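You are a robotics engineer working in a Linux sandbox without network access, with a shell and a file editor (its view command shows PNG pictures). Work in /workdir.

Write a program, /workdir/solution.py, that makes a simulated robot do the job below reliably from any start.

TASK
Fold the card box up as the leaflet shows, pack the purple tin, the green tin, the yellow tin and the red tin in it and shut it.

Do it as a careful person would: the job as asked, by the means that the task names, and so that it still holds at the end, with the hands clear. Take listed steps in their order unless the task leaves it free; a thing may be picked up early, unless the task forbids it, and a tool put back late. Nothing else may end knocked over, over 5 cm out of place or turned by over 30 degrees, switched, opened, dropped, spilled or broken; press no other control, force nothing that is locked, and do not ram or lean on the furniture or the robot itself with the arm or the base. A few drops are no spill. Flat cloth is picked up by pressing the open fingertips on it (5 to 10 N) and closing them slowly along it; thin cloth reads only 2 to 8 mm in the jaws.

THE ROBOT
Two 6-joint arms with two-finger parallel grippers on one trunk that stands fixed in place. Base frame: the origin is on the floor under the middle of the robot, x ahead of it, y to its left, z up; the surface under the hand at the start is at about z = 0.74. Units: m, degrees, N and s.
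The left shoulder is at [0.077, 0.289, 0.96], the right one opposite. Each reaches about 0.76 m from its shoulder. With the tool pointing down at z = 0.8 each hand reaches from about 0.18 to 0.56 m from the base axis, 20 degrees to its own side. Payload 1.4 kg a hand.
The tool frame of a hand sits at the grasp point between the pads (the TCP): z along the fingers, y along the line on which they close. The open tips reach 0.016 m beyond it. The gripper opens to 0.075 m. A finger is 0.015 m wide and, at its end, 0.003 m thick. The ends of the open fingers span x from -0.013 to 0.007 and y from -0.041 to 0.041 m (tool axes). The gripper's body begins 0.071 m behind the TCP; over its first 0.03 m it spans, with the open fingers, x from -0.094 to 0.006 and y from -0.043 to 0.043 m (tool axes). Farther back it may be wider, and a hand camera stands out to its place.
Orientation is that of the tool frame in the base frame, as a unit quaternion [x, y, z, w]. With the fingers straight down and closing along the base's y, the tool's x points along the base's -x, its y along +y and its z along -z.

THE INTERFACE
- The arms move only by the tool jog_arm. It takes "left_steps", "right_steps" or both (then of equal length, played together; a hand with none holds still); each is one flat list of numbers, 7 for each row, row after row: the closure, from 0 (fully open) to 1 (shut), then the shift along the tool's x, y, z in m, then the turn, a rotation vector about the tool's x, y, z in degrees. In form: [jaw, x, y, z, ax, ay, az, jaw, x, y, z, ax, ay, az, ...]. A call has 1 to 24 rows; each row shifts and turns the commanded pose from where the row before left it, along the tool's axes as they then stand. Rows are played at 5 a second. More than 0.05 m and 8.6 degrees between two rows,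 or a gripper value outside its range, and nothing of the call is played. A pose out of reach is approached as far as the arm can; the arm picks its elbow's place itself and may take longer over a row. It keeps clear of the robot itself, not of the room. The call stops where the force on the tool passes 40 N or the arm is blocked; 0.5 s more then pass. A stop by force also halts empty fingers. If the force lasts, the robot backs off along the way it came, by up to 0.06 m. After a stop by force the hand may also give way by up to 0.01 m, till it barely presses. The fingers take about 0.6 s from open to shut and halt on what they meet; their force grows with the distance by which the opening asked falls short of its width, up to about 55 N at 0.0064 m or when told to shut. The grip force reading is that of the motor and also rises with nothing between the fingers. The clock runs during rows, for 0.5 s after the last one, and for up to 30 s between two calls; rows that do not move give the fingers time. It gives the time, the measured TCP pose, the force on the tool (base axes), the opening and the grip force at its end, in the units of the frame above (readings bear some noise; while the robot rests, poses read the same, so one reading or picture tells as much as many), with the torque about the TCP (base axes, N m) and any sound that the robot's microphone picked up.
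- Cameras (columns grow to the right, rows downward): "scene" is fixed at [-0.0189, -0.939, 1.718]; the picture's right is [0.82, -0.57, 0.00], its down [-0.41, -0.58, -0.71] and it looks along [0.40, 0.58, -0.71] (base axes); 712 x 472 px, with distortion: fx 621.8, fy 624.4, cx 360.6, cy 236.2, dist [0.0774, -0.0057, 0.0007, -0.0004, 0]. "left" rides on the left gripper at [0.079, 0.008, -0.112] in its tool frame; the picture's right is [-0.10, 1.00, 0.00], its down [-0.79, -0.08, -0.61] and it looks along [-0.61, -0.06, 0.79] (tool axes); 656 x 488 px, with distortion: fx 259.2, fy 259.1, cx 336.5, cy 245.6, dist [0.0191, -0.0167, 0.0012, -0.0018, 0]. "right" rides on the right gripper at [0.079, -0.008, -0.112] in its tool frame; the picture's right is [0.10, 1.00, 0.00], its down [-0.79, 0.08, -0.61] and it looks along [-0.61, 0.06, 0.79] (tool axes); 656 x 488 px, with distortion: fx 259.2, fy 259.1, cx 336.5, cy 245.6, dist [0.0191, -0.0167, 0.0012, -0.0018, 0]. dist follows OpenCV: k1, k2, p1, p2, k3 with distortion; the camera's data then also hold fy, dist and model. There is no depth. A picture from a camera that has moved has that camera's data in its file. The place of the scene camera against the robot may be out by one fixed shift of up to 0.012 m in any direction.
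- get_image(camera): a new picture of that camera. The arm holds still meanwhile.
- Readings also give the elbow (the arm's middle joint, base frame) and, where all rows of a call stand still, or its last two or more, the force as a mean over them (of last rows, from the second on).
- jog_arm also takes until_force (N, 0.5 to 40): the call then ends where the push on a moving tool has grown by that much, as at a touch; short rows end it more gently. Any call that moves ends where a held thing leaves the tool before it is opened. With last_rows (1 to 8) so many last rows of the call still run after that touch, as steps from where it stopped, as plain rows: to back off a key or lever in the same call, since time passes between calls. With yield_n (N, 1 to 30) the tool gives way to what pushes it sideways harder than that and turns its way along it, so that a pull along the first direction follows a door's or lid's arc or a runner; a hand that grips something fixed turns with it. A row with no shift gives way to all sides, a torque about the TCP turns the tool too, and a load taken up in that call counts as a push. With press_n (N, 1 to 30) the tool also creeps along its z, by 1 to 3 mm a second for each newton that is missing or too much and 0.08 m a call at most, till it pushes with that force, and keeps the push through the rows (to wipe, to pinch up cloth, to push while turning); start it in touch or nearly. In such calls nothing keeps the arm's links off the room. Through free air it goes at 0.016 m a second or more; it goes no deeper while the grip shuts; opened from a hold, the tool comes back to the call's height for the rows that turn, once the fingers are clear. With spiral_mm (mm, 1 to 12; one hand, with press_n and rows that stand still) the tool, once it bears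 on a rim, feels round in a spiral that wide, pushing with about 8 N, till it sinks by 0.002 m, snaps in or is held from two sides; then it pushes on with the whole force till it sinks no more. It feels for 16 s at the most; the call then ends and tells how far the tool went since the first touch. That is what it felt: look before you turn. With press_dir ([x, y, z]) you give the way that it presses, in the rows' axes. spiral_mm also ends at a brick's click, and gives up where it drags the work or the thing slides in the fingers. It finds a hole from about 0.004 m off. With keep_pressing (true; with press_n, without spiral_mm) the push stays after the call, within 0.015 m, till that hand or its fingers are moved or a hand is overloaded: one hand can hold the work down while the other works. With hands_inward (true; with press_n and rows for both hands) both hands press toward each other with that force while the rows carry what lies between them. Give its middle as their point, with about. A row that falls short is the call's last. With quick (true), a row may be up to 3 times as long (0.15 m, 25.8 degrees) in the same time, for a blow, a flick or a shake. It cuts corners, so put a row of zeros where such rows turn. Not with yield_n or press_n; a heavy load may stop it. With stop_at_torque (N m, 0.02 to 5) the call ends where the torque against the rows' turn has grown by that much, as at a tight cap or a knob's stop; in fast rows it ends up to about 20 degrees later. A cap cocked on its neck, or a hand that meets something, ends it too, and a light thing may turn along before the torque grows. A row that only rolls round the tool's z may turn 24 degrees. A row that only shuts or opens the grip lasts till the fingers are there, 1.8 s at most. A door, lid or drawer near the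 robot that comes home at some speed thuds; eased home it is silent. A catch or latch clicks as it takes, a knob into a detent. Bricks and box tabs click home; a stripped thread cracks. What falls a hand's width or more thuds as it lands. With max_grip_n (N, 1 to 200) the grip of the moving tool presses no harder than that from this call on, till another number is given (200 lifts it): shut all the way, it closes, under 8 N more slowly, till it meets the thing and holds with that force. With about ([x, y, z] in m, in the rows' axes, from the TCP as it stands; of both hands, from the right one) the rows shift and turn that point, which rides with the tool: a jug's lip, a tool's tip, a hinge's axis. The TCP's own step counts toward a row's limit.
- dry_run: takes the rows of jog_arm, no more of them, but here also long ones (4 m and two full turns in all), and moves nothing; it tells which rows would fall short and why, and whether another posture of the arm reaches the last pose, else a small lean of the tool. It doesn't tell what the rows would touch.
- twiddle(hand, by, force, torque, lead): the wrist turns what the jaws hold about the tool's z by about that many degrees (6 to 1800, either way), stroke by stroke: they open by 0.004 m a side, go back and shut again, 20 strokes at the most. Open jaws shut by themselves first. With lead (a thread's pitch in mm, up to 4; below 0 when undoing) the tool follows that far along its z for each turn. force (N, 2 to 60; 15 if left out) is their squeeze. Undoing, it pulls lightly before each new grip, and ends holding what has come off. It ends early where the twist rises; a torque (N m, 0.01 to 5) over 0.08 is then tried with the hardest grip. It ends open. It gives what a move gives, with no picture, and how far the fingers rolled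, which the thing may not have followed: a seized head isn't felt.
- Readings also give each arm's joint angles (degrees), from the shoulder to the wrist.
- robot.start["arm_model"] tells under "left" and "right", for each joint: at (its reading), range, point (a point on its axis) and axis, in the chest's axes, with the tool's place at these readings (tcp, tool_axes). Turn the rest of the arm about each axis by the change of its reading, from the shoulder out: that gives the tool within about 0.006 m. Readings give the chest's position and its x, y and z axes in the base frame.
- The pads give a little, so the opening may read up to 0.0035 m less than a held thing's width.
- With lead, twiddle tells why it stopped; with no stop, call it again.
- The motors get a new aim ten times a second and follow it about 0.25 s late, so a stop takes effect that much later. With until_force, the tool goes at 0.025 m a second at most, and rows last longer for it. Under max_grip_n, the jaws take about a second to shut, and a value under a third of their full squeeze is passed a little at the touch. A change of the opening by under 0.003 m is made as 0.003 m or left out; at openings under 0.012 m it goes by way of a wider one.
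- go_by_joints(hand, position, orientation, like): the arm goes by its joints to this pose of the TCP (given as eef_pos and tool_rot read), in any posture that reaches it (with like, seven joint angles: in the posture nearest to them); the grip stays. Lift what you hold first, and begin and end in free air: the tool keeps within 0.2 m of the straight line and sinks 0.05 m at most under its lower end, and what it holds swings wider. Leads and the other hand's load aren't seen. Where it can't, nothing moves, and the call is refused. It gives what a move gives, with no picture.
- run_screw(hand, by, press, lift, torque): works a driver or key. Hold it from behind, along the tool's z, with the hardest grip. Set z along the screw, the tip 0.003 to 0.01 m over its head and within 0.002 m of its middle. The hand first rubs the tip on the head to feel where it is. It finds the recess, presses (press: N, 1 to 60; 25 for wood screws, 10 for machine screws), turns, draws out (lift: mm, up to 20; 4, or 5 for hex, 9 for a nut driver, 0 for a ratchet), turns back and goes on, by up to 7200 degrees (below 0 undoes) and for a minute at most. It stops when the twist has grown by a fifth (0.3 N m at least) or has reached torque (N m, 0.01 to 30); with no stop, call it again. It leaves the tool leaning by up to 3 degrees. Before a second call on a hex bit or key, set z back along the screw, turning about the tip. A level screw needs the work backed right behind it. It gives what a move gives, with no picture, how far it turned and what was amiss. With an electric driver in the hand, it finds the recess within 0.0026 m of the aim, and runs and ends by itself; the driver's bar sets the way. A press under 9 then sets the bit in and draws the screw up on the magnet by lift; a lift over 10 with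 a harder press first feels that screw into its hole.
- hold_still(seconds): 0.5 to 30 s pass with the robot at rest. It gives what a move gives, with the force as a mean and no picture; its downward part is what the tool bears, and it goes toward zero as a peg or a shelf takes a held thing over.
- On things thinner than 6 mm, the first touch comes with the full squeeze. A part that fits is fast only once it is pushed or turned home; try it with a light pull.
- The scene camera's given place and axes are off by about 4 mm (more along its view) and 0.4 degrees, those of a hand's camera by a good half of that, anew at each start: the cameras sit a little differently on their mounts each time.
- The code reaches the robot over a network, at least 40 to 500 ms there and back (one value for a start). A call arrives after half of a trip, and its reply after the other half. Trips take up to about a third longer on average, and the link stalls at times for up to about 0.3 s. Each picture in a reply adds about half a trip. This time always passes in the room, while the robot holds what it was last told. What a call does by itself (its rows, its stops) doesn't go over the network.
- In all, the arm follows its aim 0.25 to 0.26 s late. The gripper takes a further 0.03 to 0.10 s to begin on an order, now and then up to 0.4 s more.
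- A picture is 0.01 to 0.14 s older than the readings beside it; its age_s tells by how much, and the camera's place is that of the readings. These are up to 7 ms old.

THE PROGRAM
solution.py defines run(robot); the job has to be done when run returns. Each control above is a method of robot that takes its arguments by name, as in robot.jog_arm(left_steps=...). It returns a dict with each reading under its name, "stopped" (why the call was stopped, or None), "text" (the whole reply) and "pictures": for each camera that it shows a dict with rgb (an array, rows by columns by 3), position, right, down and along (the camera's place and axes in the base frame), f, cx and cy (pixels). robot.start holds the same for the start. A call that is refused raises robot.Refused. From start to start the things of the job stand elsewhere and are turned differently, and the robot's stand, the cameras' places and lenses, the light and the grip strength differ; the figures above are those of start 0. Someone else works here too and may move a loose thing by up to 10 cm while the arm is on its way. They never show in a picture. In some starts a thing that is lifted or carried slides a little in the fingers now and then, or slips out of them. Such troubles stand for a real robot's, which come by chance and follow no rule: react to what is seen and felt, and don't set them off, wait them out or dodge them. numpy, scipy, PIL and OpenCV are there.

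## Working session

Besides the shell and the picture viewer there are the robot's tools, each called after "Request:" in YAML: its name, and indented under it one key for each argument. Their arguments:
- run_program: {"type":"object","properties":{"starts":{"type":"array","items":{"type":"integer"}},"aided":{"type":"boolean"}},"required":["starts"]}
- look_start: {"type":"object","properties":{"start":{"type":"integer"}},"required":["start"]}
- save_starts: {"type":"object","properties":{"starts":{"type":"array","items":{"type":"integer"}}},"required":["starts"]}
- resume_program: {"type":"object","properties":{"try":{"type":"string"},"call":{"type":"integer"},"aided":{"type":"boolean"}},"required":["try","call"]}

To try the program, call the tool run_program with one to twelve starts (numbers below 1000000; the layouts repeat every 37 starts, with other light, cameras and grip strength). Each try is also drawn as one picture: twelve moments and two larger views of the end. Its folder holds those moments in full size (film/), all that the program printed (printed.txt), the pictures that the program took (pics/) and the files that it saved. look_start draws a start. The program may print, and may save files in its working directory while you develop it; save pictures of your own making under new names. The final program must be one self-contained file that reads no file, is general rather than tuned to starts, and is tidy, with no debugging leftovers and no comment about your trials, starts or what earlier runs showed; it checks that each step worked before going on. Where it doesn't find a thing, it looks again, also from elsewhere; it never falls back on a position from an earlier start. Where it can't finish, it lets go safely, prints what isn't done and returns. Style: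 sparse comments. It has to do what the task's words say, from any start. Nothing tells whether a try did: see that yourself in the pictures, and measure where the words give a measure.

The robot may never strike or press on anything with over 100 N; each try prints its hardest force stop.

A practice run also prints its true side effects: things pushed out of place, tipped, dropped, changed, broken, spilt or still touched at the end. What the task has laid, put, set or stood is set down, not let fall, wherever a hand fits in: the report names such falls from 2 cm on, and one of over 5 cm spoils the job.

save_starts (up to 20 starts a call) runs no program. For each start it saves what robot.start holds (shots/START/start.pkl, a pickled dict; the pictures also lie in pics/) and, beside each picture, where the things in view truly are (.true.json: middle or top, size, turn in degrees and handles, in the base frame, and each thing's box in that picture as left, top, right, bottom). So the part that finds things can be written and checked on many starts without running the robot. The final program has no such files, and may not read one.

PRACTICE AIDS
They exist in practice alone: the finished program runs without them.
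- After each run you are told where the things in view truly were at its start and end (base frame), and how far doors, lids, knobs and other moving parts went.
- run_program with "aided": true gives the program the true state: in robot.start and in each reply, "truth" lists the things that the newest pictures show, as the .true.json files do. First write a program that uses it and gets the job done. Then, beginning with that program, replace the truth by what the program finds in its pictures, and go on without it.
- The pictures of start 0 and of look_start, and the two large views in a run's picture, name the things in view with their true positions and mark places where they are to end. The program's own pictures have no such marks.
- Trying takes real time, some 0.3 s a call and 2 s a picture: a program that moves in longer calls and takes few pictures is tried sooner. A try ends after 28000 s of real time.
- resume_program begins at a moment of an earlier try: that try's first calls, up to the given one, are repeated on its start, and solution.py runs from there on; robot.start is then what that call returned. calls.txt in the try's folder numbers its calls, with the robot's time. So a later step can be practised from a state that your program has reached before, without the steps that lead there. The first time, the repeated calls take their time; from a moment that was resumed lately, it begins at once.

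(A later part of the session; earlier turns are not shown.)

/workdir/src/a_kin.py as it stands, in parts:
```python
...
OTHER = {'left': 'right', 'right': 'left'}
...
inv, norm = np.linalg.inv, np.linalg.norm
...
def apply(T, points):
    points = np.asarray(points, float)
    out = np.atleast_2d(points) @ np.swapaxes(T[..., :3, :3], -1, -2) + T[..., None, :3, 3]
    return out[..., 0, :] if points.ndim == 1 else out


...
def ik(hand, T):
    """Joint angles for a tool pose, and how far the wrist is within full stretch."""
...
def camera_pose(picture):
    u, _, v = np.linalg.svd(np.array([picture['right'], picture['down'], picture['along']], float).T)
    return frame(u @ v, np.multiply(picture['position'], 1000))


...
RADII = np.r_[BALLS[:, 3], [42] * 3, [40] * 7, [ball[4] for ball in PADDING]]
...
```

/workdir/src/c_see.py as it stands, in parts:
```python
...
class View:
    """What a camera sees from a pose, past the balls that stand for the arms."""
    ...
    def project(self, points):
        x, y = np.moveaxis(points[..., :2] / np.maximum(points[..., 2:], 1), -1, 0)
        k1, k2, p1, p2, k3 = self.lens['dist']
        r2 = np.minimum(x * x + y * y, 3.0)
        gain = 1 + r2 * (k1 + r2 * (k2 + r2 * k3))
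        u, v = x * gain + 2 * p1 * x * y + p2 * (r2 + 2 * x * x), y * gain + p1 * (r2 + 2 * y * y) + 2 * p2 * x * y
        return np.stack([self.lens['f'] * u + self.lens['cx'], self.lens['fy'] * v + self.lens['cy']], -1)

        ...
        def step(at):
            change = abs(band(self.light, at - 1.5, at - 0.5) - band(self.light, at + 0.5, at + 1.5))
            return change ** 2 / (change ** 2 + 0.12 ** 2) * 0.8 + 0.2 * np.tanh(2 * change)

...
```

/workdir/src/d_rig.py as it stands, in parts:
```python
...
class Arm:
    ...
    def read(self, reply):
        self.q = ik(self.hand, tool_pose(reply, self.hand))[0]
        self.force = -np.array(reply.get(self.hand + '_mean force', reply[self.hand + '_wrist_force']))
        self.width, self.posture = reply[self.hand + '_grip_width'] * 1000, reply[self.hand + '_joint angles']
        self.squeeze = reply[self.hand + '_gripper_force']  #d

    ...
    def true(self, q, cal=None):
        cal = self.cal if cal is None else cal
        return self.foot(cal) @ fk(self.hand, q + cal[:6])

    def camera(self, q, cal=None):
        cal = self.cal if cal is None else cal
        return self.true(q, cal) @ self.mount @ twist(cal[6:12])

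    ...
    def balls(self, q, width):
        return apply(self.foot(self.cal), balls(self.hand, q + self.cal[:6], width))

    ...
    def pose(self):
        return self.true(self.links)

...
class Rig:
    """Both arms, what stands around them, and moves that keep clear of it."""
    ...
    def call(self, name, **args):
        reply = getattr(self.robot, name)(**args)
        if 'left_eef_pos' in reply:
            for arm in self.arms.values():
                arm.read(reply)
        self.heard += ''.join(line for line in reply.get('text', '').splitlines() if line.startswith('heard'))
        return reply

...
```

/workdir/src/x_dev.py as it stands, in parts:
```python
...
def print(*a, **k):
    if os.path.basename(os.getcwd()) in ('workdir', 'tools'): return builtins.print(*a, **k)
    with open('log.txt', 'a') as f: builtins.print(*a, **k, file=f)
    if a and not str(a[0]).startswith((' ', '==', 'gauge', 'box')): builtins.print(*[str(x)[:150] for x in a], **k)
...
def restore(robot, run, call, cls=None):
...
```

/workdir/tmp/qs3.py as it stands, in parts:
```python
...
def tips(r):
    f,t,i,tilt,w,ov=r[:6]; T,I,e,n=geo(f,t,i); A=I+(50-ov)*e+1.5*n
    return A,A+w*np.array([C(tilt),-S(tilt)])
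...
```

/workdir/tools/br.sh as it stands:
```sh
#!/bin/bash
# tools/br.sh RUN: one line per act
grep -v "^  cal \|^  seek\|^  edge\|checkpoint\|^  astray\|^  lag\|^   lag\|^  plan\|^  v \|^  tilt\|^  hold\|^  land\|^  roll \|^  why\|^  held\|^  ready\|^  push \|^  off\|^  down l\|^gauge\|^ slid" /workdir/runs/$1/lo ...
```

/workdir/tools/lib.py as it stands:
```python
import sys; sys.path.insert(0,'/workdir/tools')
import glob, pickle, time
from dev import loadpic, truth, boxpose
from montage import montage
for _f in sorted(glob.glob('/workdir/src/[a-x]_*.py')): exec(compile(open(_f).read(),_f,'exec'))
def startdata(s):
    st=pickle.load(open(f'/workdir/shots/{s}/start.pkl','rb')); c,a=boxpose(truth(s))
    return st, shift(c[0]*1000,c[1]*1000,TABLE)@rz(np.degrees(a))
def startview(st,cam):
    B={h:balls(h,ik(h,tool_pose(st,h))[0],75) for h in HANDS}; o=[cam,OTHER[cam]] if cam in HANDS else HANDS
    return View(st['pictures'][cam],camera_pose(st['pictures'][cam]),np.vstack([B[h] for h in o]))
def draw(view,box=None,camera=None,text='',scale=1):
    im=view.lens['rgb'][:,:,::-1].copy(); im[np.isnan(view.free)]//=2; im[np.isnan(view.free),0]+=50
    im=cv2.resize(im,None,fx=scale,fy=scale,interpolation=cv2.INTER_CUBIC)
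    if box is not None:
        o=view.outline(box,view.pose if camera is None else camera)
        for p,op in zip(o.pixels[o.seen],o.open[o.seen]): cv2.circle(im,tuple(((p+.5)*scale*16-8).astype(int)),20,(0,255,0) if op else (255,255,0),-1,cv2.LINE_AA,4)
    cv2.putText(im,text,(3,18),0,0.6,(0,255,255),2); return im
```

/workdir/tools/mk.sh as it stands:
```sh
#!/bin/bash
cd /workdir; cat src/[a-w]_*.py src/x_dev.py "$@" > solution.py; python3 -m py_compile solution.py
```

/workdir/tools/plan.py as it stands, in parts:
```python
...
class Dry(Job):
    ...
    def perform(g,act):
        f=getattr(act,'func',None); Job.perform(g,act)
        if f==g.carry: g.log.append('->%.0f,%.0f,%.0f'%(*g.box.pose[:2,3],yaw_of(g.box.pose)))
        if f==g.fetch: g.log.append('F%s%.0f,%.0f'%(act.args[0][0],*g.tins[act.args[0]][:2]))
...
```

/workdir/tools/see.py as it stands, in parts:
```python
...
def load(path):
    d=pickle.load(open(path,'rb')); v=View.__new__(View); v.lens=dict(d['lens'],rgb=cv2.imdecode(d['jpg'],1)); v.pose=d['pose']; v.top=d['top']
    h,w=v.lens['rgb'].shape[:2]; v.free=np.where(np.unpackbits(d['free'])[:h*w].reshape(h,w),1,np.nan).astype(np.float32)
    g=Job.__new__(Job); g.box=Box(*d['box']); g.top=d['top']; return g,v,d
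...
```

```bash
cd /workdir; awk '/== fold the near wing/{c++} c>=1 && c<=7' runs/102_start26/log.txt | grep -v "checkpoint\|astray" | cut -c1-230 | head -90
```

```text
== fold the near wing
  arrange -2.50 -> 0.42 4 ('near side', array([400.,  28.]), 5)
  plan slide the box 1.50 cost 0.00 left
  look #535 left 148/175 fix [-1.1  0.7  1. ] d(0 0 -0.1) fs=86/90
  inspect #542 left 195/217 fix [ 1.9 -3.3 -0.5] d(-3 -3 -0.2) 
  plan start the near wing 1.50 cost 0.00 right
  v 0 facing -1 cant 0 most 27
  look #545 right 69/75 fix [-2.8 -3.7  0.4] d(-2 1 0.4) 
  land right -2.5 F -1.2 -> -7.4 [-0.3 -0.1 -0.4] sag 0.1
  u -26.4 [64. 63. 63.  0. 63. 62. 62. 60. 59. 58.] d(-3 1 0.2) t1 nw=46
  inspect #565 right 197/238 21/21 fix [-5.7  0.6  0.2] d(-2 1 0.5) nw=16/19
== fold the near wing
  plan fold the near wing 1.07 cost 0.87 work 1.50 hold 1.07 gap 1.08
  v [25.] facing [1] lean [-15] cant [0] wide [0]
  look #567 right 64/62 fix [-3.2  0.4 -0.2] d(0 1 0.5) 
  land left -5 F -0.8 -> -4.7 [ 3.  -5.6  0.4] sag -0.3
  hold left [  29. -193.    2.] tilt 35 [ -2.   2. -24.]
   lag right 6 [24.  1.  5.] [11.  0. -5.]
fold the near wing: the right hand is held up
  inspect #589 right 216/264 19/21 fix [ 5.9 -5.7  0.3] d(2 -2 0.6) nw=21/23
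== fold the near wing
  plan fold the near wing 1.04 cost 0.97 work 1.50 hold 1.33 gap 1.04
  v [5.] facing [1] lean [-15] cant [0] wide [0]
  look #591 right 56/60 fix [-0.6 -2.5 -0.1] d(4 -0 0.5) 
  land left -8 F -1.3 -> -7.9 [ 0.8 -1.2 -1.6] sag 1.1
  hold left [  24. -167.    0.] tilt 35 [ -0.   3. -24.]
STOP right stopped in row 6 (right hand): the force on the tool passed its limit at 42 N (the readings are from after the stop); the commanded pose is now the measured one
  at call 603 ['until1737', 'perform1749', 'act1814', 'sweep1379'] q [  6.  10. 159. -12.   0.  95.] now [  6.   9. 160.  -3.  -1.  94.] trunk 4.45 F [ 2.  2. -9.] w 0
fold the near wing: the right arm was stopped
  inspect #614 right 221/266 21/21 fix [ 6.6 -3.  -0.7] d(-1 1 0.8) nw=19/23
== fold the near wing
  arrange -0.25 -> -0.08 39 None
  plan fold the near wing 1.00 cost 1.30 work 1.50 hold 1.00 gap 1.18
  v [5.] facing [1] lean [-15] cant [-10] wide [0]
  look #616 right 58/62 fix [-1.7  2.8 -0.7] d(-0 -1 0.7) nw=18/23
  land left -5 F -1.2 -> -4.7 [ 1.5 -2.2 -1. ] sag 0.4
  hold left [  26. -172.    1.] tilt 35 [ -2.   2. -25.]
STOP right stopped in row 6 (right hand): the force on the tool passed its limit at 49 N (the readings are from after the stop); the commanded pose is now the measured one
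  at call 627 ['until1737', 'perform1749', 'act1814', 'sweep1379'] q [ -1.  14. 158. -15. -12.  88.] now [ -1.  13. 159.  -7. -12.  87.] trunk 4.13 F [  1.   5. -11.] w 0
fold the near wing: the right arm was stopped
  inspect #638 right 172/235 19/21 fix [ 2.5 -1.2  0.7] d(1 -1 0.4) nbe=81/86 nw=19/23
== fold the near wing
  arrange -0.46 -> 0.18 18 ('near side', array([400.,  28.]), 5)
  plan slide the box 1.50 cost 0.13 left
  look #641 left 98/125 fix [2.3 0.9 0.7] d(-0 -1 0.3) front=86/90 inner=91/86 nbe=81/86 nw=19/23
  inspect #648 left 211/240 fix [ 4.3 -5.6  0.9] d(-1 1 0.4) inner=90/86 nbe=85/86 nw=19/23
  plan fold the near wing 1.05 cost 0.95 work 1.50 hold 1.05 gap 1.13
  v [25.] facing [1] lean [-15] cant [0] wide [0]
  look #650 right 59/59 fix [-4.9  2.2  0.4] d(2 -0 0.7) inner=90/86
  land left -8 F -0.9 -> -9.6 [-2.1  0.7 -1.1] sag 0.9
  hold left [  25. -187.    0.] tilt 35 [ -2.   1. -25.]
   lag right 2 [-8. -0. -3.] [4. 0. 5.]
   lag right 6 [25.  0.  6.] [12.  1. -7.]
fold the near wing: the right hand is held up
  inspect #673 right 218/267 20/21 fix [ 3.9 -3.2 -0. ] d(2 -0 0.3) top=88/93 nw=24/25 fs=86/90
== fold the near wing
  arrange -0.62 -> 0.15 20 ('near side', array([400.,  28.]), 5)
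  plan slide the box 1.50 cost 0.00 left
  look #676 left 134/201 fix [ 1.7  2.5 -0.2] d(1 -2 0.3) front=94/90 top=88/93 inner=91/86
  inspect #683 left 209/240 fix [ 2.8 -3.4  1. ] d(-2 0 0.0) top=89/93 inner=91/86 nw=22/25
  plan fold the near wing 1.08 cost 0.98 work 1.50 hold 1.31 gap 1.08
  v [5.] facing [1] lean [-15] cant [0] wide [0]
  look #685 right 57/58 fix [-4.6  2.9  0. ] d(1 -2 0.3) top=89/93 inner=91/86
  land left -8 F -1.4 -> -7.8 [ 0.5 -0.5 -1.5] sag 1.8
  hold left [  29. -171.    1.] tilt 35 [ -6.   6. -24.]
   lag right 0 [-9.  1. -3.] [5. 1. 3.]
   lag right 6 [21.  2.  6.] [10.  1. -6.]
fold the near wing: the right hand is held up
  inspect #708 right 221/266 21/21 fix [ 8.5 -8.9 -0.6] d(-1 -0 0.2) top=89/93 nw=25/28 fbe=89/84
== fold the near wing
  arrange -0.99 -> 0.13 22 ('near side', array([400.,  28.]), 5)
  plan slide the box 1.50 cost 0.07 right
  look #710 right 87/98 fix [2.  3.2 0.8] d(-2 -2 0.9) top=89/93 inner=90/86 nbe=81/86 fbe=89/84
  inspect #717 right 162/181 fix [ 6.2 -6.   0.9] d(-2 1 0.6) front=86/90 top=89/93 inner=92/86 fs=86/90 fbe=82/84
  plan fold the near wing 1.20 cost 1.08 work 1.20 hold 1.28 gap 1.30
  v [5.] facing [1] lean [-15] cant [-10] wide [0]
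  look #719 right 58/59 fix [-3.8  3.1 -0.6] d(0 -1 0.8) front=86/90 top=89/93 nw=24/28
  land left -5 F -0.9 -> -5.5 [ 0.3 -0.5 -1.7] sag 1.3
  hold left [  28. -168.    2.] tilt 35 [ -3.   4. -23.]
   lag right 10 [9. 1. 3.] [ 7.  0. -3.]
  over d(0 -1 0.8) t3 nw=172 inner=86 fs=90
  inspect #746 right 199/262 34/39 fix [ 2.1 -3.6  0.8] d(0 2 0.4) top=87/93 nw=96/95 fs=82/90
== fold the far wing
  plan start the far wing 1.50 cost 0.00 right
  v 0 facing -1 cant 0 most 27
  look #748 right 45/45 fix [2.1 3.7 0.2] d(-1 -0 0.1) fs=82/90
  land right -5 F -0.4 -> -9.3 [ 1.2  0.4 -0.4] sag 1.0
  u -25.5 [66. 66.  0. 65. 65. 64. 63. 60. 34.] d(-4 -1 0.1) t2 fs=90 fw=13
  inspect #768 right 198/222 21/21 fix [-3.1 -1.7  0.5] d(-0 1 -0.2) top=87/93 fs=85/90 fbe=81/84 fw=14/13
== fold the far wing
```

```bash
cd /workdir; tools/br.sh 102_start12 . 150 | cut -c1-700 | head -60
```

```text
 |box [244 -104] -10 top [[114.0, -478.0], [478.0, 271.0]]
== far side |STOP r stopped in row 4 (right hand): the force on the tool passed its limit at 40 N (the readings are from after the stop); the commanded pose is now | at call 74 ['perform1749', 'act1811', 'pry1324', 'bear1302'] q [46 32 123 19 4 -33] now [45 30 122 14 10 -36] trunk 4.80 F [-1 -2 -15] w 61 |fold the far side: the r arm was stopped | I #82 r 95/104 30/31 fs=7/6 ffe=-1/0 fbe=-0/0
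== far side | u -17.3 [65 65 0 64 64 63 62 62 60 59] fs=50 | I #108 r 128/153 44/44 fs=21/24 ffe=-1/0 fbe=1/0
== far side |STOP l left hand out of reach, approached as far as the arm can: row 1 (row 1: the arm would meet the other arm; short by 0.003 m and 0.0 degrees) | at call 113 ['hold1270', 'press1253', 'land874', 'move733'] q [-52 40 108 29 10 -100] now [-52 39 107 31 10 -99] trunk 1.12 F [-0 -1 -2] w 50 |fold the far side: the l arm was stopped | I #124 r 127/155 44/44 fs=22/24 ffe=-1/0 fbe=1/0
== far side | over fs=143 ffe=-17 fbe=-17 | worked fs=147 ffe=-28 fbe=-28 [-5 5 -16] [-1 0 1] [-38.9 -49.5 23 ] | worked fs=149 ffe=-37 fbe=-37 [-4 4 -15] [-1 0 1] [-41.9 -49.9 23.5] | I #154 l 146/178 63/71 fs=89/87 ffe=-16/-17 fbe=-16/-17 | I #156 l 120/146 56/59 fs=88/87 ffe=-17/-17 fbe=-17/-17
== near side | arrange -3.00 -> -0.47 29 ('far side', array([350., -236]), 0) | I #167 l 108/149  | I #169 l 119/139 fbe=-23/-17 | u -19.3 [64 64 0 64 63 63 48] fbe=-17 | I #189 r 107/112 36/35 ns=3/1 nfe=-0/0 nbe=-0/1 fbe=-23/-17 | I #191 r 160/183 36/38 ns=0/1 nfe=-1/0 nbe=-0/1 fbe=-21/-17
== near side | arrange -2.80 -> -0.70 29 ('far side', array([340., -248]), 10) | I #201 l 103/143  | I #203 l 117/137 fbe=-16/-17 |fold the near side: found no way to start the near side | I #205 l 133/140 43/44 ns=1/1 nfe=0/0 nbe=0/1
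== near side | arrange -3.15 -> -0.57 29 ('far side', array([350., -236]), 0) | I #216 l 113/149  | I #218 l 116/132 fbe=-22/-17 |STOP r right hand out of reach, approached as far as the arm can: row 4 (row 4: the arm would meet the robot's body; short by 0.004 m and 0.0 degrees) | at call 222 ['act1811', 'pry1306', 'land871', 'move733'] q [51 29 134 31 16 -32] now [50 28 133 32 16 -32] trunk -0.68 F [-0 0 -1] w 75 |fold the near side: the r arm was stopped |STOP r right hand out of reach, approached as far as the arm can: row 1 (row 1: the arm would meet the robot's body; short by 0.002 m and 3.0 degrees) | at call 227 ['<lambda>1818', 'I1144', 'go798', 'travel809'] q [48 18 133 42 15 -28] 
== near side | arrange -3.50 -> -0.53 27 ('far side', array([350., -236]), 0) | I #249 l 112/142 fbe=-17/-12 | I #251 l 115/138 fbe=-21/-12 | u -17.4 [66 62 61 0 61 61 60 60 59 58 57] ns=41 fbe=-12 | I #276 r 109/114 37/38 ns=16/17 nfe=1/0 nbe=0/1 fs=82/86 fbe=-21/-12
== near side | arrange -3.00 -> -0.53 27 ('far side', array([340., -248]), 10) | I #286 l 100/148 fs=84/87 fbe=-17/-12 | I #288 l 104/130 fs=87/87 fbe=-16/-12 | route r lack 0.97 [-0.49 -0.62] |STOP r stopped in row 5 (right hand): the force on the tool passed its limit at 45 N (the readings are from after the stop); the commanded pose is now | at call 297 ['until1737', 'perform1749', 'act1814', 'sweep1379'] q [-6 12 156 8 -12 84] now [-7 10 158 16 -12 83] trunk 1.70 F [2 7 -18] w 75 |fold the near side: the r arm was stopped | I #308 r 137/158 26/27 ns=14/17 nfe=-0/-0 nbe=1/1 fbe=-17/-12
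== near side | arrange -3.35 -> -0.97 29 ('far side', array([340., -248]), 10) | I #318 l 103/144  | I #320 l 116/137 fbe=-11/-12 |STOP r stopped in row 5 (right hand): the force on the tool passed its limit at 49 N (the readings are from after the stop); the commanded pose is now | at call 331 ['until1737', 'perform1749', 'act1814', 'sweep1379'] q [3 13 150 18 -23 -87] now [4 9 152 27 -23 -86] trunk 2.33 F [-1 1 -18] w 75 | slack [-2 -2 -6] |fold the near side: the r arm was stopped | I #342 r 137/159 27/30 ns=17/17 nfe=2/-0 nbe=-0/1 fbe=-17/-12
== near side | arrange -3.70 -> -0.78 29 ('far side', array([340., -248]), 10) | I #352 l 106/144  | I #354 l 118/138 fbe=-11/-12 | route r lack 0.23 [0.7 0.08] |STOP r stopped in row 4 (right hand): the force on the tool passed its limit at 47 N (the readings are from after the stop); the commanded pose is now | at call 366 ['until1737', 'perform1749', 'act1814', 'sweep1379'] q [9 13 150 19 -23 -82] now [9 8 152 25 -23 -81] trunk 1.37 F [-2 0 -21] w 75 | slack [-1 -2 -7] |fold the near side: the r arm was stopped | I #377 r 139/154 27/30 ns=17/17 nfe=1/-0 nbe=-0/1 fbe=-16/-12
== near side | arrange -4.05 -> -0.93 30 ('far side', array([340., -248]), 10) | I #387 l 100/144  | I #389 l 108/140 fbe=-16/-12 |STOP r stopped in row 4 (right hand): the force on the tool passed its limit at 46 N (the readings are from after the stop); the commanded pose is now | at call 401 ['until1737', 'perform1749', 'act1814', 'sweep1379'] q [3 13 150 21 -23 -87] now [3 8 152 27 -22 -87] trunk 1.38 F [-2 1 -19] w 75 | slack [-1 -2 -7] |fold the near side: the r arm was stopped | I #412 r 139/156 26/30 ns=18/17 nfe=2/-0 nbe=-1/1 fbe=-17/-12
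== near side | arrange -4.40 -> -0.70 30 ('far side', array([340., -248]), 10) | I #422 l 99/141  | I #424 l 103/139 fbe=-12/-12 | I #426 l 110/134 fbe=-20/-12 | route r lack 0.50 [-1.05 -0.59] | over ns=137 nfe=-6 fbe=-12 nbe=-6 | worked ns=146 nfe=-25 fbe=-12 nbe=-25 [3 2 -17] [1 0 -1] [-28.8 49.9 24.5] | worked ns=147 nfe=-28 fbe=-12 nbe=-28 [3 3 -16] [1 0 -1] [-32 50.3 24.3] | I #457 l 152/191 49/76 ns=86/86 nfe=-8/-12 nbe=-9/-12 fbe=-20/-12
== inner | u -18.6 [68 65 64 0 64 64 63 63 62 61 60 59] top=12 inner=38 nfe=-12 | I #482 r 145/156 27/27 inner=17/16
== inner | arrange 0.05 -> -0.18 17 ('far side', array([330., -68]), -5) | I #492 l 141/163 fs=82/87 | over top=12 fs=87 inner=96 ns=86 nbe=-12 | I #517 l 229/256 32/31 inner=54/53 ns=83/86 fs=82/87
== near front ear | arrange -0.62 -> 0.18 5 ('far side', array([320., -44]), -20) | I #528 l 174/202 nbe=-8/-12 fbe=-16/-12 |fold the near front ear: the l hand is held up | I #551 r 107/131 9/18 nfe=0/7 fs=84/87 fbe=-16/-12 | I #553 r 132/157 10/11 ns=83/86 nfe=4/7 fbe=-16/-12
== near front ear | over nfe=159 fbe=-12 | I #580 l 128/186 12/23 nfe=88/87 fbe=-16/-12 | I #583 l 156/198 19/23 nfe=87/87
== far front ear | arrange 0.09 -> 0.27 1 ('far side', array([330., -32]), -5) | I #594 l 196/226 fs=84/87 fbe=-16/-12 | over ffe=162 fbe=-12 | I #620 l 166/225 12/23 ffe=90/162~ fbe=-16/-12 | I #623 l 128/150 13/23 ns=78/82 ffe=124/89 | I #625 l 94/115 8/12 ffe=89/89
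== front wall | arrange -3.00 -> -0.86 31 ('far side', array([340., -152]), -15) | I #636 l 175/223  | slack [-1 2 -7] | slack [-1 3 -7] | slack [-0 3 -6] | rolled w 8.6 front=90 top=58 inner=121 ns=88 nfe=90 fbe=-12 | pressed [-3.3 -70.4 54.1] [-2 -3 -33] fbe=-12 | down 3 w 8.9 [1 -2 -15] [-2 -3 -32]  | down 6 w 8.9 [2 -2 -25] [-1 -3 -30] heard: click, click | clicked top=90 inner=91 fbe=-12 | both [-4.8 57.2 60.2] [-1 0 -19] [-2 -2 -34] heard: click, click top=92 inner=88 fbe=-12 | I #724 r 144/156 86/89 front=94/89 top=92/92 inner=85/88 fs=87/90
== near back ear | arrange -3.00 -> -0.66 49 ('front', array([350., -68]), -10) | I #733 r 167/174 inner=85/89 |fold the near back ear: found no way for the r hand to fold the near back ear | I #735 r 197/211 16/18 inner=86/89 nbe=-9/-12
== near back ear | arrange -2.80 -> -2.75 44 ('near side', array([350., -68]), -10) | I #745 l 215/240 inner=85/89 | over front=90 fs=90 inner=89 nbe=167 | I #770 r 97/112 16/23 inner=86/89 nbe=89/93
== far back ear | arrange 0.11 -> 0.17 9 ('front', array([330., 4]), -15) | I #779 r 167/180 top=93/88 inner=86/91 nbe=89/93 | over top=88 inner=91 fbe=159 nbe=93 | I #804 r 156/186 13/23 top=94/88 nbe=89/93 fs=87/90 fbe=85/86 | I #806 r 132/156 14/23 top=94/88 fbe=82/86
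== back wall | wall 1.7 l[-0 94 35] F[-1 -7 0] r[15 -229 4] F[0 2 -27] | over t91 front=90 top=88 back=91 fbe=90 | I #841 r 187/234 32/42 front=85/89 top=94/88 back=18/18 fs=86/90
== lay the lid flat | I #859 l 110/128 75/77 top=94/88 back=3/0 ns=88/91 fbe=81/86
== near wing | arrange -3.00 -> -0.83 47 ('front', array([350., -176]), -5) | I #869 r 164/217 top=92/87 inner=88/92 nbe=88/91 fbe=82/86 |STOP r right hand out of reach, approached as far as the arm can: row 1 (row 1: the arm would meet the robot's body; short by 0.005 m and 1.0 degrees) | at call 879 ['perform1749', 'act1811', 'pry1310', 'bear1302'] q [12 23 155 8 6 -72] now [12 21 155 6 21 -72] trunk 0.43 F [-2 -0 -27] w 75 |fold the near wing: the r arm was stopped | I #887 r 117/170 21/21 top=92/87 nbe=88/91 nw=-2/0
== near wing | arrange -0.25 -> -0.43 36 None |STOP r right hand out of reach, approached as far as the arm can: row 1 (row 1: the arm would meet the robot's body; short by 0.003 m and 1.0 degrees) | at call 899 ['perform1749', 'act1811', 'pry1310', 'bear1302'] q [13 22 156 8 6 -71] now [13 22 155 6 21 -70] trunk 0.37 F [-1 -0 -26] w 75 |fold the near wing: the r arm was stopped | I #907 r 115/169 21/21 top=92/87 nbe=88/91 nw=-3/0
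== near wing | arrange -0.64 -> -0.68 43 ('near side', array([360., -152]), -5) | I #919 r 185/210 top=92/87 inner=89/92 |STOP r right hand out of reach, approached as far as the arm can: row 1 (row 1: the arm would meet the robot's body; short by 0.006 m and 2.0 degrees) | at call 928 ['perform1749', 'act1811', 'pry1310', 'bear1302'] q [10 22 156 7 8 -75] now [10 22 156 4 21 -74] trunk 0.41 F [-8 -6 -28] w 74 |fold the near wing: the r arm was stopped |STOP l left hand out of reach, approached as far as the arm can: row 19 (row 19: the arm would meet the other arm; short by 0.004 m and 0.0 degrees) | at call 936 ['<lambda>1818', 'I1144', 'go798', 'travel809'] q [-64 60 59 19 16 -8] now [-61
== near wing | arrange -1.00 -> -0.68 43 ('near side', array([360., -164]), -5) | I #965 l 148/222 front=94/90 top=93/87 |STOP r right hand out of reach, approached as far as the arm can: row 2 (row 2: the arm would meet the robot's body; short by 0.004 m and 1.0 degrees) | at call 974 ['perform1749', 'act1811', 'pry1310', 'bear1302'] q [-0 21 159 3 12 -86] now [-0 20 158 -1 22 -85] trunk 0.21 F [-7 -4 -24] w 74 |fold the near wing: the r arm was stopped | I #982 r 194/236 16/16 front=88/90~ nw=-1/0
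== near wing | arrange -1.43 -> -0.84 41 ('near side', array([350., -176]), 0) | I #994 r 174/212  |STOP r right hand out of reach, approached as far as the arm can: row 1 (row 1: the arm would meet the robot's body; short by 0.022 m and 6.0 degrees) | at call 1003 ['perform1749', 'act1811', 'pry1310', 'bear1302'] q [0 20 160 4 8 -90] now [1 19 159 -4 22 -90] trunk 0.12 F [-7 -0 -19] w 74 |fold the near wing: the r arm was stopped |STOP l left hand out of reach, approached as far as the arm can: row 19 (row 19: the arm would meet the other arm; short by 0.009 m and 1.0 degrees) | at call 1011 ['<lambda>1818', 'I1144', 'go798', 'travel809'] q [-62 66 42 31 14 -8] now [-59 62 46 33 14 -7] trun
== near wing | arrange -2.05 -> -0.67 41 ('near side', array([360., -152]), -5) | I #1038 r 182/210  |STOP r right hand out of reach, approached as far as the arm can: row 1 (row 1: the arm would meet the robot's body; short by 0.007 m and 2.0 degrees) | at call 1047 ['perform1749', 'act1811', 'pry1310', 'bear1302'] q [10 22 156 7 7 -75] now [10 21 156 4 21 -75] trunk 0.35 F [-3 0 -22] w 75 |fold the near wing: the r arm was stopped | I #1055 r 116/131 21/21 ns=87/91 nw=-0/0
== near wing | arrange -2.13 -> -0.90 46 ('near side', array([360., -164]), -5) | I #1067 r 149/179 fs=85/90 |STOP r right hand out of reach, approached as far as the arm can: row 1 (row 1: the arm would meet the robot's body; short by 0.007 m and 2.0 degrees) | at call 1076 ['perform1749', 'act1811', 'pry1310', 'bear1302'] q [16 23 155 9 6 -67] now [16 22 154 8 20 -67] trunk 0.42 F [-3 -0 -24] w 75 |fold the near wing: the r arm was stopped | I #1084 r 170/197 21/21 nw=0/0 fs=83/90
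== near wing | arrange -2.42 -> -0.84 43 ('front', array([360., -164]), -5) | route l lack 2.39 [0.7 -0.14] | I #1097 l 156/231 front=95/90 top=90/85 fs=85/90 |STOP r right hand out of reach, approached as far as the arm can: row 1 (row 1: the arm would meet the robot's body; short by 0.019 m and 5.0 degrees) | at call 1107 ['perform1749', 'act1811', 'pry1310', 'bear1302'] q [1 21 158 5 8 -85] now [2 21 158 -1 22 -84] trunk 0.19 F [-5 1 -23] w 75 |fold the near wing: the r arm was stopped | I #1115 r 102/123 21/21 front=88/90 nw=2/0 fs=85/90
== near wing | arrange -2.57 -> -0.56 42 ('near side', array([360., -152]), -5) | I #1127 r 153/182 fs=86/90 |STOP r right hand out of reach, approached as far as the arm can: row 1 (row 1: the arm would meet the robot's body; short by 0.01 m and 3.0 degrees) | at call 1136 ['perform1749', 'act1811', 'pry1310', 'bear1302'] q [11 22 156 8 6 -73] now [12 21 156 5 21 -73] trunk 0.33 F [-2 2 -20] w 74 |fold the near wing: the r arm was stopped | I #1144 r 167/205 20/21 nw=-3/0 fs=85/90
== near wing | arrange -3.03 -> -0.68 42 ('front', array([360., -164]), -5) | route l lack 3.47 [0.7 -0.83] | I #1157 l 147/221 front=93/90 top=89/84 |STOP r right hand out of reach, approached as far as the arm can: row 1 (row 1: the arm would meet the robot's body; short by 0.009 m and 3.0 degrees) | at call 1168 ['perform1749', 'act1811', 'pry1310', 'bear1302'] q [8 22 157 7 7 -77] now [9 21 156 4 21 -77] trunk 0.28 F [-2 2 -17] w 75 |fold the near wing: the r arm was stopped | I #1176 r 162/202 17/17 nw=-3/0
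== near wing | arrange -3.46 -> -0.76 46 ('near side', array([360., -164]), -5) | I #1188 r 132/158 fs=85/90 | u -26.9 [64 62 62 0 62 62 34] t4 fs=90 | I #1207 r 219/266 20/21 nw=-2/0 | I #1209 l 141/194 21/21 nw=-1/0 fs=86/90
== near wing | arrange -3.55 -> -0.62 43 ('front', array([350., -140]), -5) | I #1219 r 142/179 top=86/82 inner=92/97 nbe=88/91 |STOP r right hand out of reach, approached as far as the arm can: row 1 (row 1: the arm would meet the robot's body; short by 0.006 m and 2.0 degrees) | at call 1229 ['perform1749', 'act1811', 'pry1310', 'bear1302'] q [23 24 153 10 5 -60] now [24 23 152 12 20 -59] trunk 0.50 F [-2 2 -21] w 75 |fold the near wing: the r arm was stopped | I #1237 r 216/244 19/19 top=86/82 nw=-2/0 |NOT DONE fold the near wing it did not work out | end top=82 nbe=91 {'front': 90, 'top': 82, 'fs': 90, 'ffe': 90, 'inner': 97, 'ns': 90, 'nfe': 90, 'back': 4, 'fbe': 86, 'lid': -1, 'nbe': 9
```

```bash
cd /workdir; ls runs/102_start26/at_* | tr '\n' ' '; cat > tmp/r.py <<'E'
def _trace(g, hand, k, step, lag):
    a = g.arms[hand]; g.call('get_image', camera='scene'); g.call('get_image', camera=OTHER[hand])
    print('   ', k, g.calls, 'tip', apply(inv(g.box.pose) @ a.pose, step.point).round(1), 'lag', (g.box.pose[:3, :3].T @ lag).round(), (g.box.pose[:3, :3].T @ a.force).round(), 'q', a.q.round(1), 'aim', a.aim.round(1), 'nw', g.ta['near wing'], g.tips())
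def run(robot):
    g = restore(robot, '102_start26', 565); Rig.trace = _trace
    try: g.perform(partial(g.sweep, 'near wing', 174))
    except Trouble as t: print(t)
E
tools/mk.sh tmp/r.py; cat tmp/p1.txt | tail -8
```

```text
runs/102_start26/at_1019.pkl runs/102_start26/at_122.pkl runs/102_start26/at_146.pkl runs/102_start26/at_190.pkl runs/102_start26/at_215.pkl runs/102_start26/at_240.pkl runs/102_start26/at_267.pkl runs/102_start26/at_294.pkl runs/102_start26/at_322.pkl runs/102_start26/at_41.pkl runs/102_start26/at_419.pkl runs/102_start26/at_449.pkl runs/102_start26/at_477.pkl runs/102_start26/at_510.pkl runs/102_start26/at_532.pkl runs/102_start26/at_565.pkl runs/102_start26/at_589.pkl runs/102_start26/at_614.pkl runs/102_start26/at_638.pkl runs/102_start26/at_64.pkl runs/102_start26/at_673.pkl runs/102_start26/at_708.pkl runs/102_start26/at_746.pkl runs/102_start26/at_768.pkl runs/102_start26/at_797.pkl runs/102_start26/at_819.pkl runs/102_start26/at_846.pkl runs/102_start26/at_87.pkl runs/102_start26/at_881.pkl runs/102_start26/at_897.pkl runs/102_start26/at_912.pkl runs/102_start26/at_928.pkl runs/102_start26/at_947.pkl runs/102_start26/at_962.pkl 16 378  -27 -12 lf194 101s | ->380,-56,10 ->410,-56,-10 ->400,28,-5 ->380,52,0
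17 344  -53 -21 lf230 103s | ->390,-56,5 ->420,-32,-15 ->400,28,-5 {YT bring/go:armR-0.0 bring:armR-0.3} ->380,52,0
21 347 -101 -21 lf217  93s | ->380,-92,5 ->370,-68,-20 ->400,28,-5 ->410,-8,-10
22 439 -252 -10 lf177  57s | ->400,-188,-15 ->390,-212,-15 ->410,-140,-15 ->430,-92,-5 ->430,-80,-15 {T inspect/go:armL-1.0} ->440,28,-5
25 410 -106  -3 lf159  58s | ->370,-116,-5 ->390,-8,-5
27 409 -235  -9 lf167  75s | ->370,-212,-5 ->380,-200,-20 ->400,-104,-5 ->370,-92,-10 ->400,28,5 RT:0.3
28 325 -108  -2 lf237  92s | ->410,-68,-5 ->390,-80,5 ->390,-92,-15 ->400,28,-5 ->410,-8,-10
29 415 -143  -2 lf160  56s | ->370,-140,-10 ->370,-152,0 ->410,-152,-15 ->390,-44,-5 {FW inspect/go:armR-0.2 inspect/go:armL-0.7} ->380,-32,-10 YT:0.2
```

Request:
resume_program:
  try: "102_start26"
  call: 565
  aided: true

```text
start 26: the program ran to its end; ended at 984 s after 26 calls; force stops 0; side effects: tin box lid is still touched; tin box right dust is still touched; picture: runs/103_start26/film.png
truly, at the start (base frame, m): card box middle [0.433, -0.105, 0.741], turned 170.0 degrees; purple tin middle [0.311, 0.18, 0.75], turned 64.0 degrees; card box inside top [0.432, -0.106, 0.743], turned 170.0 degrees; green tin middle [0.442, 0.198, 0.75], turned -126.0 degrees; yellow tin middle [0.535, 0.175, 0.75], turned -69.0 degrees; red tin middle [0.613, 0.182, 0.75], turned -93.0 degrees; card box right side middle [0.322, -0.086, 0.741], turned to 0.0 degrees (shut 90.0, open 0.0); card box right back ear middle [0.304, -0.196, 0.741], turned to 0.0 degrees (shut 90.0, open 0.0); card box right front ear middle [0.341, 0.025, 0.741], turned to -0.0 degrees (shut 90.0, open 0.0); card box back wall middle [0.414, -0.215, 0.741], turned to -0.0 degrees (shut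 90.0, open 0.0); card box front wall middle [0.451, 0.006, 0.741], turned to -0.0 degrees (shut 90.0, open 0.0); card box wall top middle [0.456, 0.034, 0.741], turned to -0.0 degrees (shut 90.0, open 0.0); card box right lid wing middle [0.295, -0.307, 0.741], turned to 0.0 degrees (shut 90.0, open 0.0); card box inner wall middle [0.461, 0.063, 0.741], turned to -0.0 degrees (shut 90.0, open 0.0); card box left side middle [0.543, -0.123, 0.741], turned to 0.0 degrees (shut 90.0, open 0.0); card box lid middle [0.396, -0.321, 0.741], turned to 0.0 degrees (shut 90.0, open 0.0)
truly, at the end (base frame, m): card box middle [0.417, 0.013, 0.743], turned -179.0 degrees; purple tin middle [0.311, 0.18, 0.75], turned 64.0 degrees; card box inside top [0.417, 0.012, 0.744], turned -179.0 degrees; green tin middle [0.442, 0.198, 0.75], turned -126.0 degrees; yellow tin middle [0.535, 0.175, 0.75], turned -69.0 degrees; red tin middle [0.613, 0.182, 0.75], turned -93.0 degrees; card box right lid wing middle [0.326, -0.211, 0.755], turned to 41.8 degrees (shut 90.0, open 0.0); card box lid middle [0.422, -0.206, 0.741], turned to 0.0 degrees (shut 90.0, open 0.0); card box back wall middle [0.42, -0.099, 0.741], turned to 0.6 degrees (shut 90.0, open 0.0); card box left lid wing middle [0.524, -0.207, 0.742], turned to 0.1 degrees (shut 90.0, open 0.0); card box left back ear middle [0.478, -0.072, 0.767], turned to 84.3 degrees (shut 90.0, open 0.0); card box right back ear middle [0.361, -0.074, 0.767], turned to 85.7 degrees (shut 90.0, open 0.0); card box lid flap middle [0.425, -0.308, 0.742], turned to 0.7 degrees (shut 90.0, open 0.0); card box left side middle [0.504, 0.015, 0.768], turned to 89.5 degrees (shut 90.0, open 0.0); card box right side middle [0.331,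 0.011, 0.768], turned to 89.6 degrees (shut 90.0, open 0.0); card box wall top middle [0.415, 0.096, 0.794], turned to 92.9 degrees (shut 90.0, open 0.0)
truly, parts that move: card box right side turns from 90 (shut) to 0 (open) degrees: 0 at the start, 0 to 146.1 on the way, 89.6 at the end; card box right back ear turns from 90 (shut) to 0 (open) degrees: 0 at the start, -26.7 to 163.2 on the way, 85.7 at the end; card box right front ear turns from 90 (shut) to 0 (open) degrees: -0 at the start, -26.8 to 156.9 on the way, 89.6 at the end; card box back wall turns from 90 (shut) to 0 (open) degrees: -0 at the start, -0.4 to 90.8 on the way, 0.6 at the end; card box front wall turns from 90 (shut) to 0 (open) degrees: -0 at the start, -5.9 to 90.7 on the way, 89.5 at the end; card box wall top turns from 90 (shut) to 0 (open) degrees: -0 at the start, -0 to 94.7 on the way, 92.9 at the end; card box right lid wing turns from 90 (shut) to 0 (open) degrees: 0 at the start, 0 to 51 on the way, 41.8 at the end; card box inner wall turns from 90 (shut) to 0 (open) degrees: -0 at the start, -0 to 125.3 on the way, 86.2 at the end
the right hand is held up
```

```bash
cd /workdir; cat runs/103_start26/log.txt | sed 's/  */ /g'| cut -c1-260; ls runs/103_start26/pics | tr '\n' ' '; cat tools/montage.py
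```

```text
 plan fold the near wing 1.07 cost 0.87 work 1.50 hold 1.07 gap 1.08
 v [25.] facing [1] lean [-15] cant [0] wide [0]
 look #567 right 62/61 fix [-3.2 0.5 -0.2] d(0 1 0.5) 
 land left -8 F -0.8 -> -7.2 [ 0.9 -5. -0.2] sag 1.8
 hold left [ 27. -191. 5.] tilt 35 [ -3. 2. -24.]
 0 582 tip [-115.1 -259.1 15.4] lag [-5. -1. -1.] [5. 1. 3.] q [ 2.8 5.1 159.7 -3.9 -0.6 91.3] aim [ 2.5 5.1 159.8 -1.8 -0.8 90.9] nw 36.8 l[ 27. -197. 9.] F[ -3. 1. -24.] r[-118. -259. 15.] F[5. 1. 3.]
 2 585 tip [-108.6 -259.9 22.8] lag [-6. 0. -2.] [2. 0. 6.] q [ 2.4 3.8 158. -0.7 -0.9 91.3] aim [ 2.5 3.7 158.1 1.2 -0.8 90.9] nw 48.1 l[ 27. -197. 9.] F[ -3. 1. -25.] r[-111. -259. 22.] F[2. 0. 6.]
 4 588 tip [-107.5 -260. 24.7] lag [3. 0. 1.] [ 6. -1. 0.] q [ 2.5 4.3 155.5 3.2 -0.7 90.9] aim [ 2.4 4.4 155.5 3.1 -0.9 90.8] nw 51.0 l[ 27. -197. 9.] F[ -3. 2. -24.] r[-110. -259. 24.] F[ 6. -1. 0.]
 6 591 tip [-115.8 -260.1 19. ] lag [25. 0. 6.] [12. 1. -6.] q [ 2.5 7.1 152.5 7.3 -0.7 90.3] aim [ 2.3 7.1 152.4 3.6 -0.9 90.7] nw 41.8 l[ 27. -197. 9.] F[ -3. 2. -23.] r[-119. -260. 19.] F[12. 1. -6.]
the right hand is held up
617_right.json 617_right.png 619_right.json 619_right.png 633_scene.json 633_scene.png 634_left.json 634_left.png 636_scene.json 636_scene.png 637_left.json 637_left.png 639_scene.json 639_scene.png 640_left.json 640_left.png 642_scene.json 642_scene.png 643_left.json 643_left.png import sys, cv2, numpy as np
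def montage(files, cols, out, scale=1.0, crop=None):
    ims=[]
    for f in files:
        im=cv2.imread(f) if isinstance(f,str) else f
        if crop: im=im[crop[1]:crop[3],crop[0]:crop[2]]
        im=cv2.resize(im,None,fx=scale,fy=scale,interpolation=cv2.INTER_AREA if scale<1 else cv2.INTER_CUBIC)
        if isinstance(f,str):
            cv2.putText(im,f[-26:],(3,12),0,0.4,(0,255,255),1)
        ims.append(im)
    h=max(i.shape[0] for i in ims); w=max(i.shape[1] for i in ims)
    rows=(len(ims)+cols-1)//cols
    M=np.zeros((rows*h,cols*w,3),np.uint8)
    for k,i in enumerate(ims):
        M[k//cols*h:k//cols*h+i.shape[0],k%cols*w:k%cols*w+i.shape[1]]=i
    cv2.imwrite(out,M)
if __name__=='__main__':
    montage(sys.argv[4:],int(sys.argv[2]),sys.argv[1],float(sys.argv[3]))
```

```bash
cd /workdir; p=runs/103_start26/pics; python3 tools/montage.py tmp/m.png 2 0.9 $p/636_scene.png $p/642_scene.png $p/637_left.png $p/643_left.png
```

```text
(no output)
```

View /workdir/tmp/m.png

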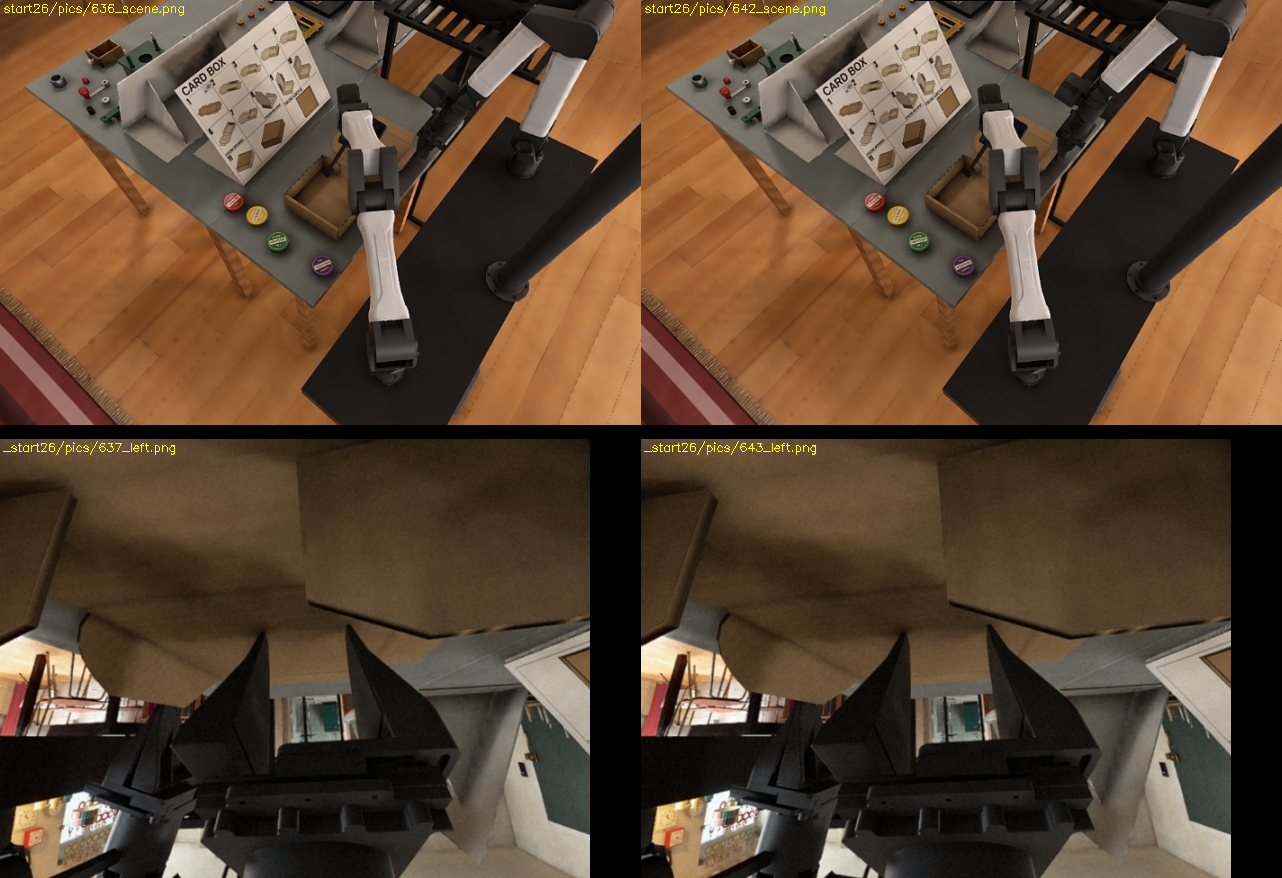

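```bash
cd /workdir; cat > tmp/q.py <<'E'
exec(open('/workdir/tools/lib.py').read())
import json
g=restore(type('R',(),{'start':{}}),'102_start26',565)
d=json.load(open('runs/103_start26/pics/637_left.json')); L,R=g.arms['left'],g.arms['right']
qL=ik('left',camera_pose(d)@inv(L.mount))[0]; qR=np.array([2.5,4.3,155.5,3.2,-0.7,90.9])
TL,TR=L.true(qL),R.true(qR); B=inv(g.box.pose)
print(qL.round(1)); print((B@TL).round(2)); print((B@TR).round(2))
a,b=L.balls(qL,50),R.balls(qR,0); D=cdist(a,b)-RADII[:,None]-RADII
for k in np.argsort(D.ravel())[:6]:
    i,j=np.unravel_index(k,D.shape); print('%.0f'%D[i,j],apply(inv(TL),a[i]).round(),RADII[i],apply(inv(TR),b[j]).round(),RADII[j],apply(B,a[i]).round(),apply(B,b[j]).round())
im=cv2.imread('runs/103_start26/pics/637_left.png'); d['rgb']=im; v=View(d,L.camera(qL),a[:1]+1000)
im=cv2.resize(cv2.convertScaleAbs(im,alpha=2.2),None,fx=1.8,fy=1.8)
for T,w,c in ((TR,0,(0,255,0)),(TL,50,(0,255,255))):
  for z in (-71,-101):
    p=v.project(apply(inv(v.pose)@T,[(6,-43,z),(6,43,z),(-94,43,z),(-94,-43,z)]))*1.8; cv2.polylines(im,[p.astype(np.int32)],True,c,1)
cv2.imwrite('tmp/m.png',im[380:])
E
python3 tmp/q.py
```

```text
[-48.9  69.7  48.9  29.   22.7  37.5]
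[[-1.0000e-02  1.0000e+00 -3.0000e-02  1.6250e+01]
 [ 8.3000e-01 -1.0000e-02 -5.6000e-01 -1.7654e+02]
 [-5.6000e-01 -3.0000e-02 -8.3000e-01  8.7800e+00]
 [ 0.0000e+00  0.0000e+00  0.0000e+00  1.0000e+00]]
[[   0.      0.97    0.26 -114.06]
 [   1.      0.     -0.   -258.94]
 [  -0.      0.26   -0.97   40.45]
 [   0.      0.      0.      1.  ]]
54 [-85. -52. -67.] 10.0 [ -5.  52. -67.] 10.0 [ -33. -209.  114.] [ -81. -264.  119.]
65 [-74. -37. -52.] 12.0 [ -5.  52. -67.] 10.0 [ -18. -208.   94.] [ -81. -264.  119.]
67 [-85. -52. -67.] 10.0 [ -7.  30. -72.] 14.0 [ -33. -209.  114.] [-104. -266.  118.]
69 [-81. -30. -72.] 14.0 [ -5.  52. -67.] 10.0 [ -11. -203.  115.] [ -81. -264.  119.]
80 [-74. -37. -52.] 12.0 [ -7.  30. -72.] 14.0 [ -18. -208.   94.] [-104. -266.  118.]
80 [-85. -52. -67.] 10.0 [ -5.  12. -52.] 12.0 [ -33. -209.  114.] [-116. -264.   94.]
```

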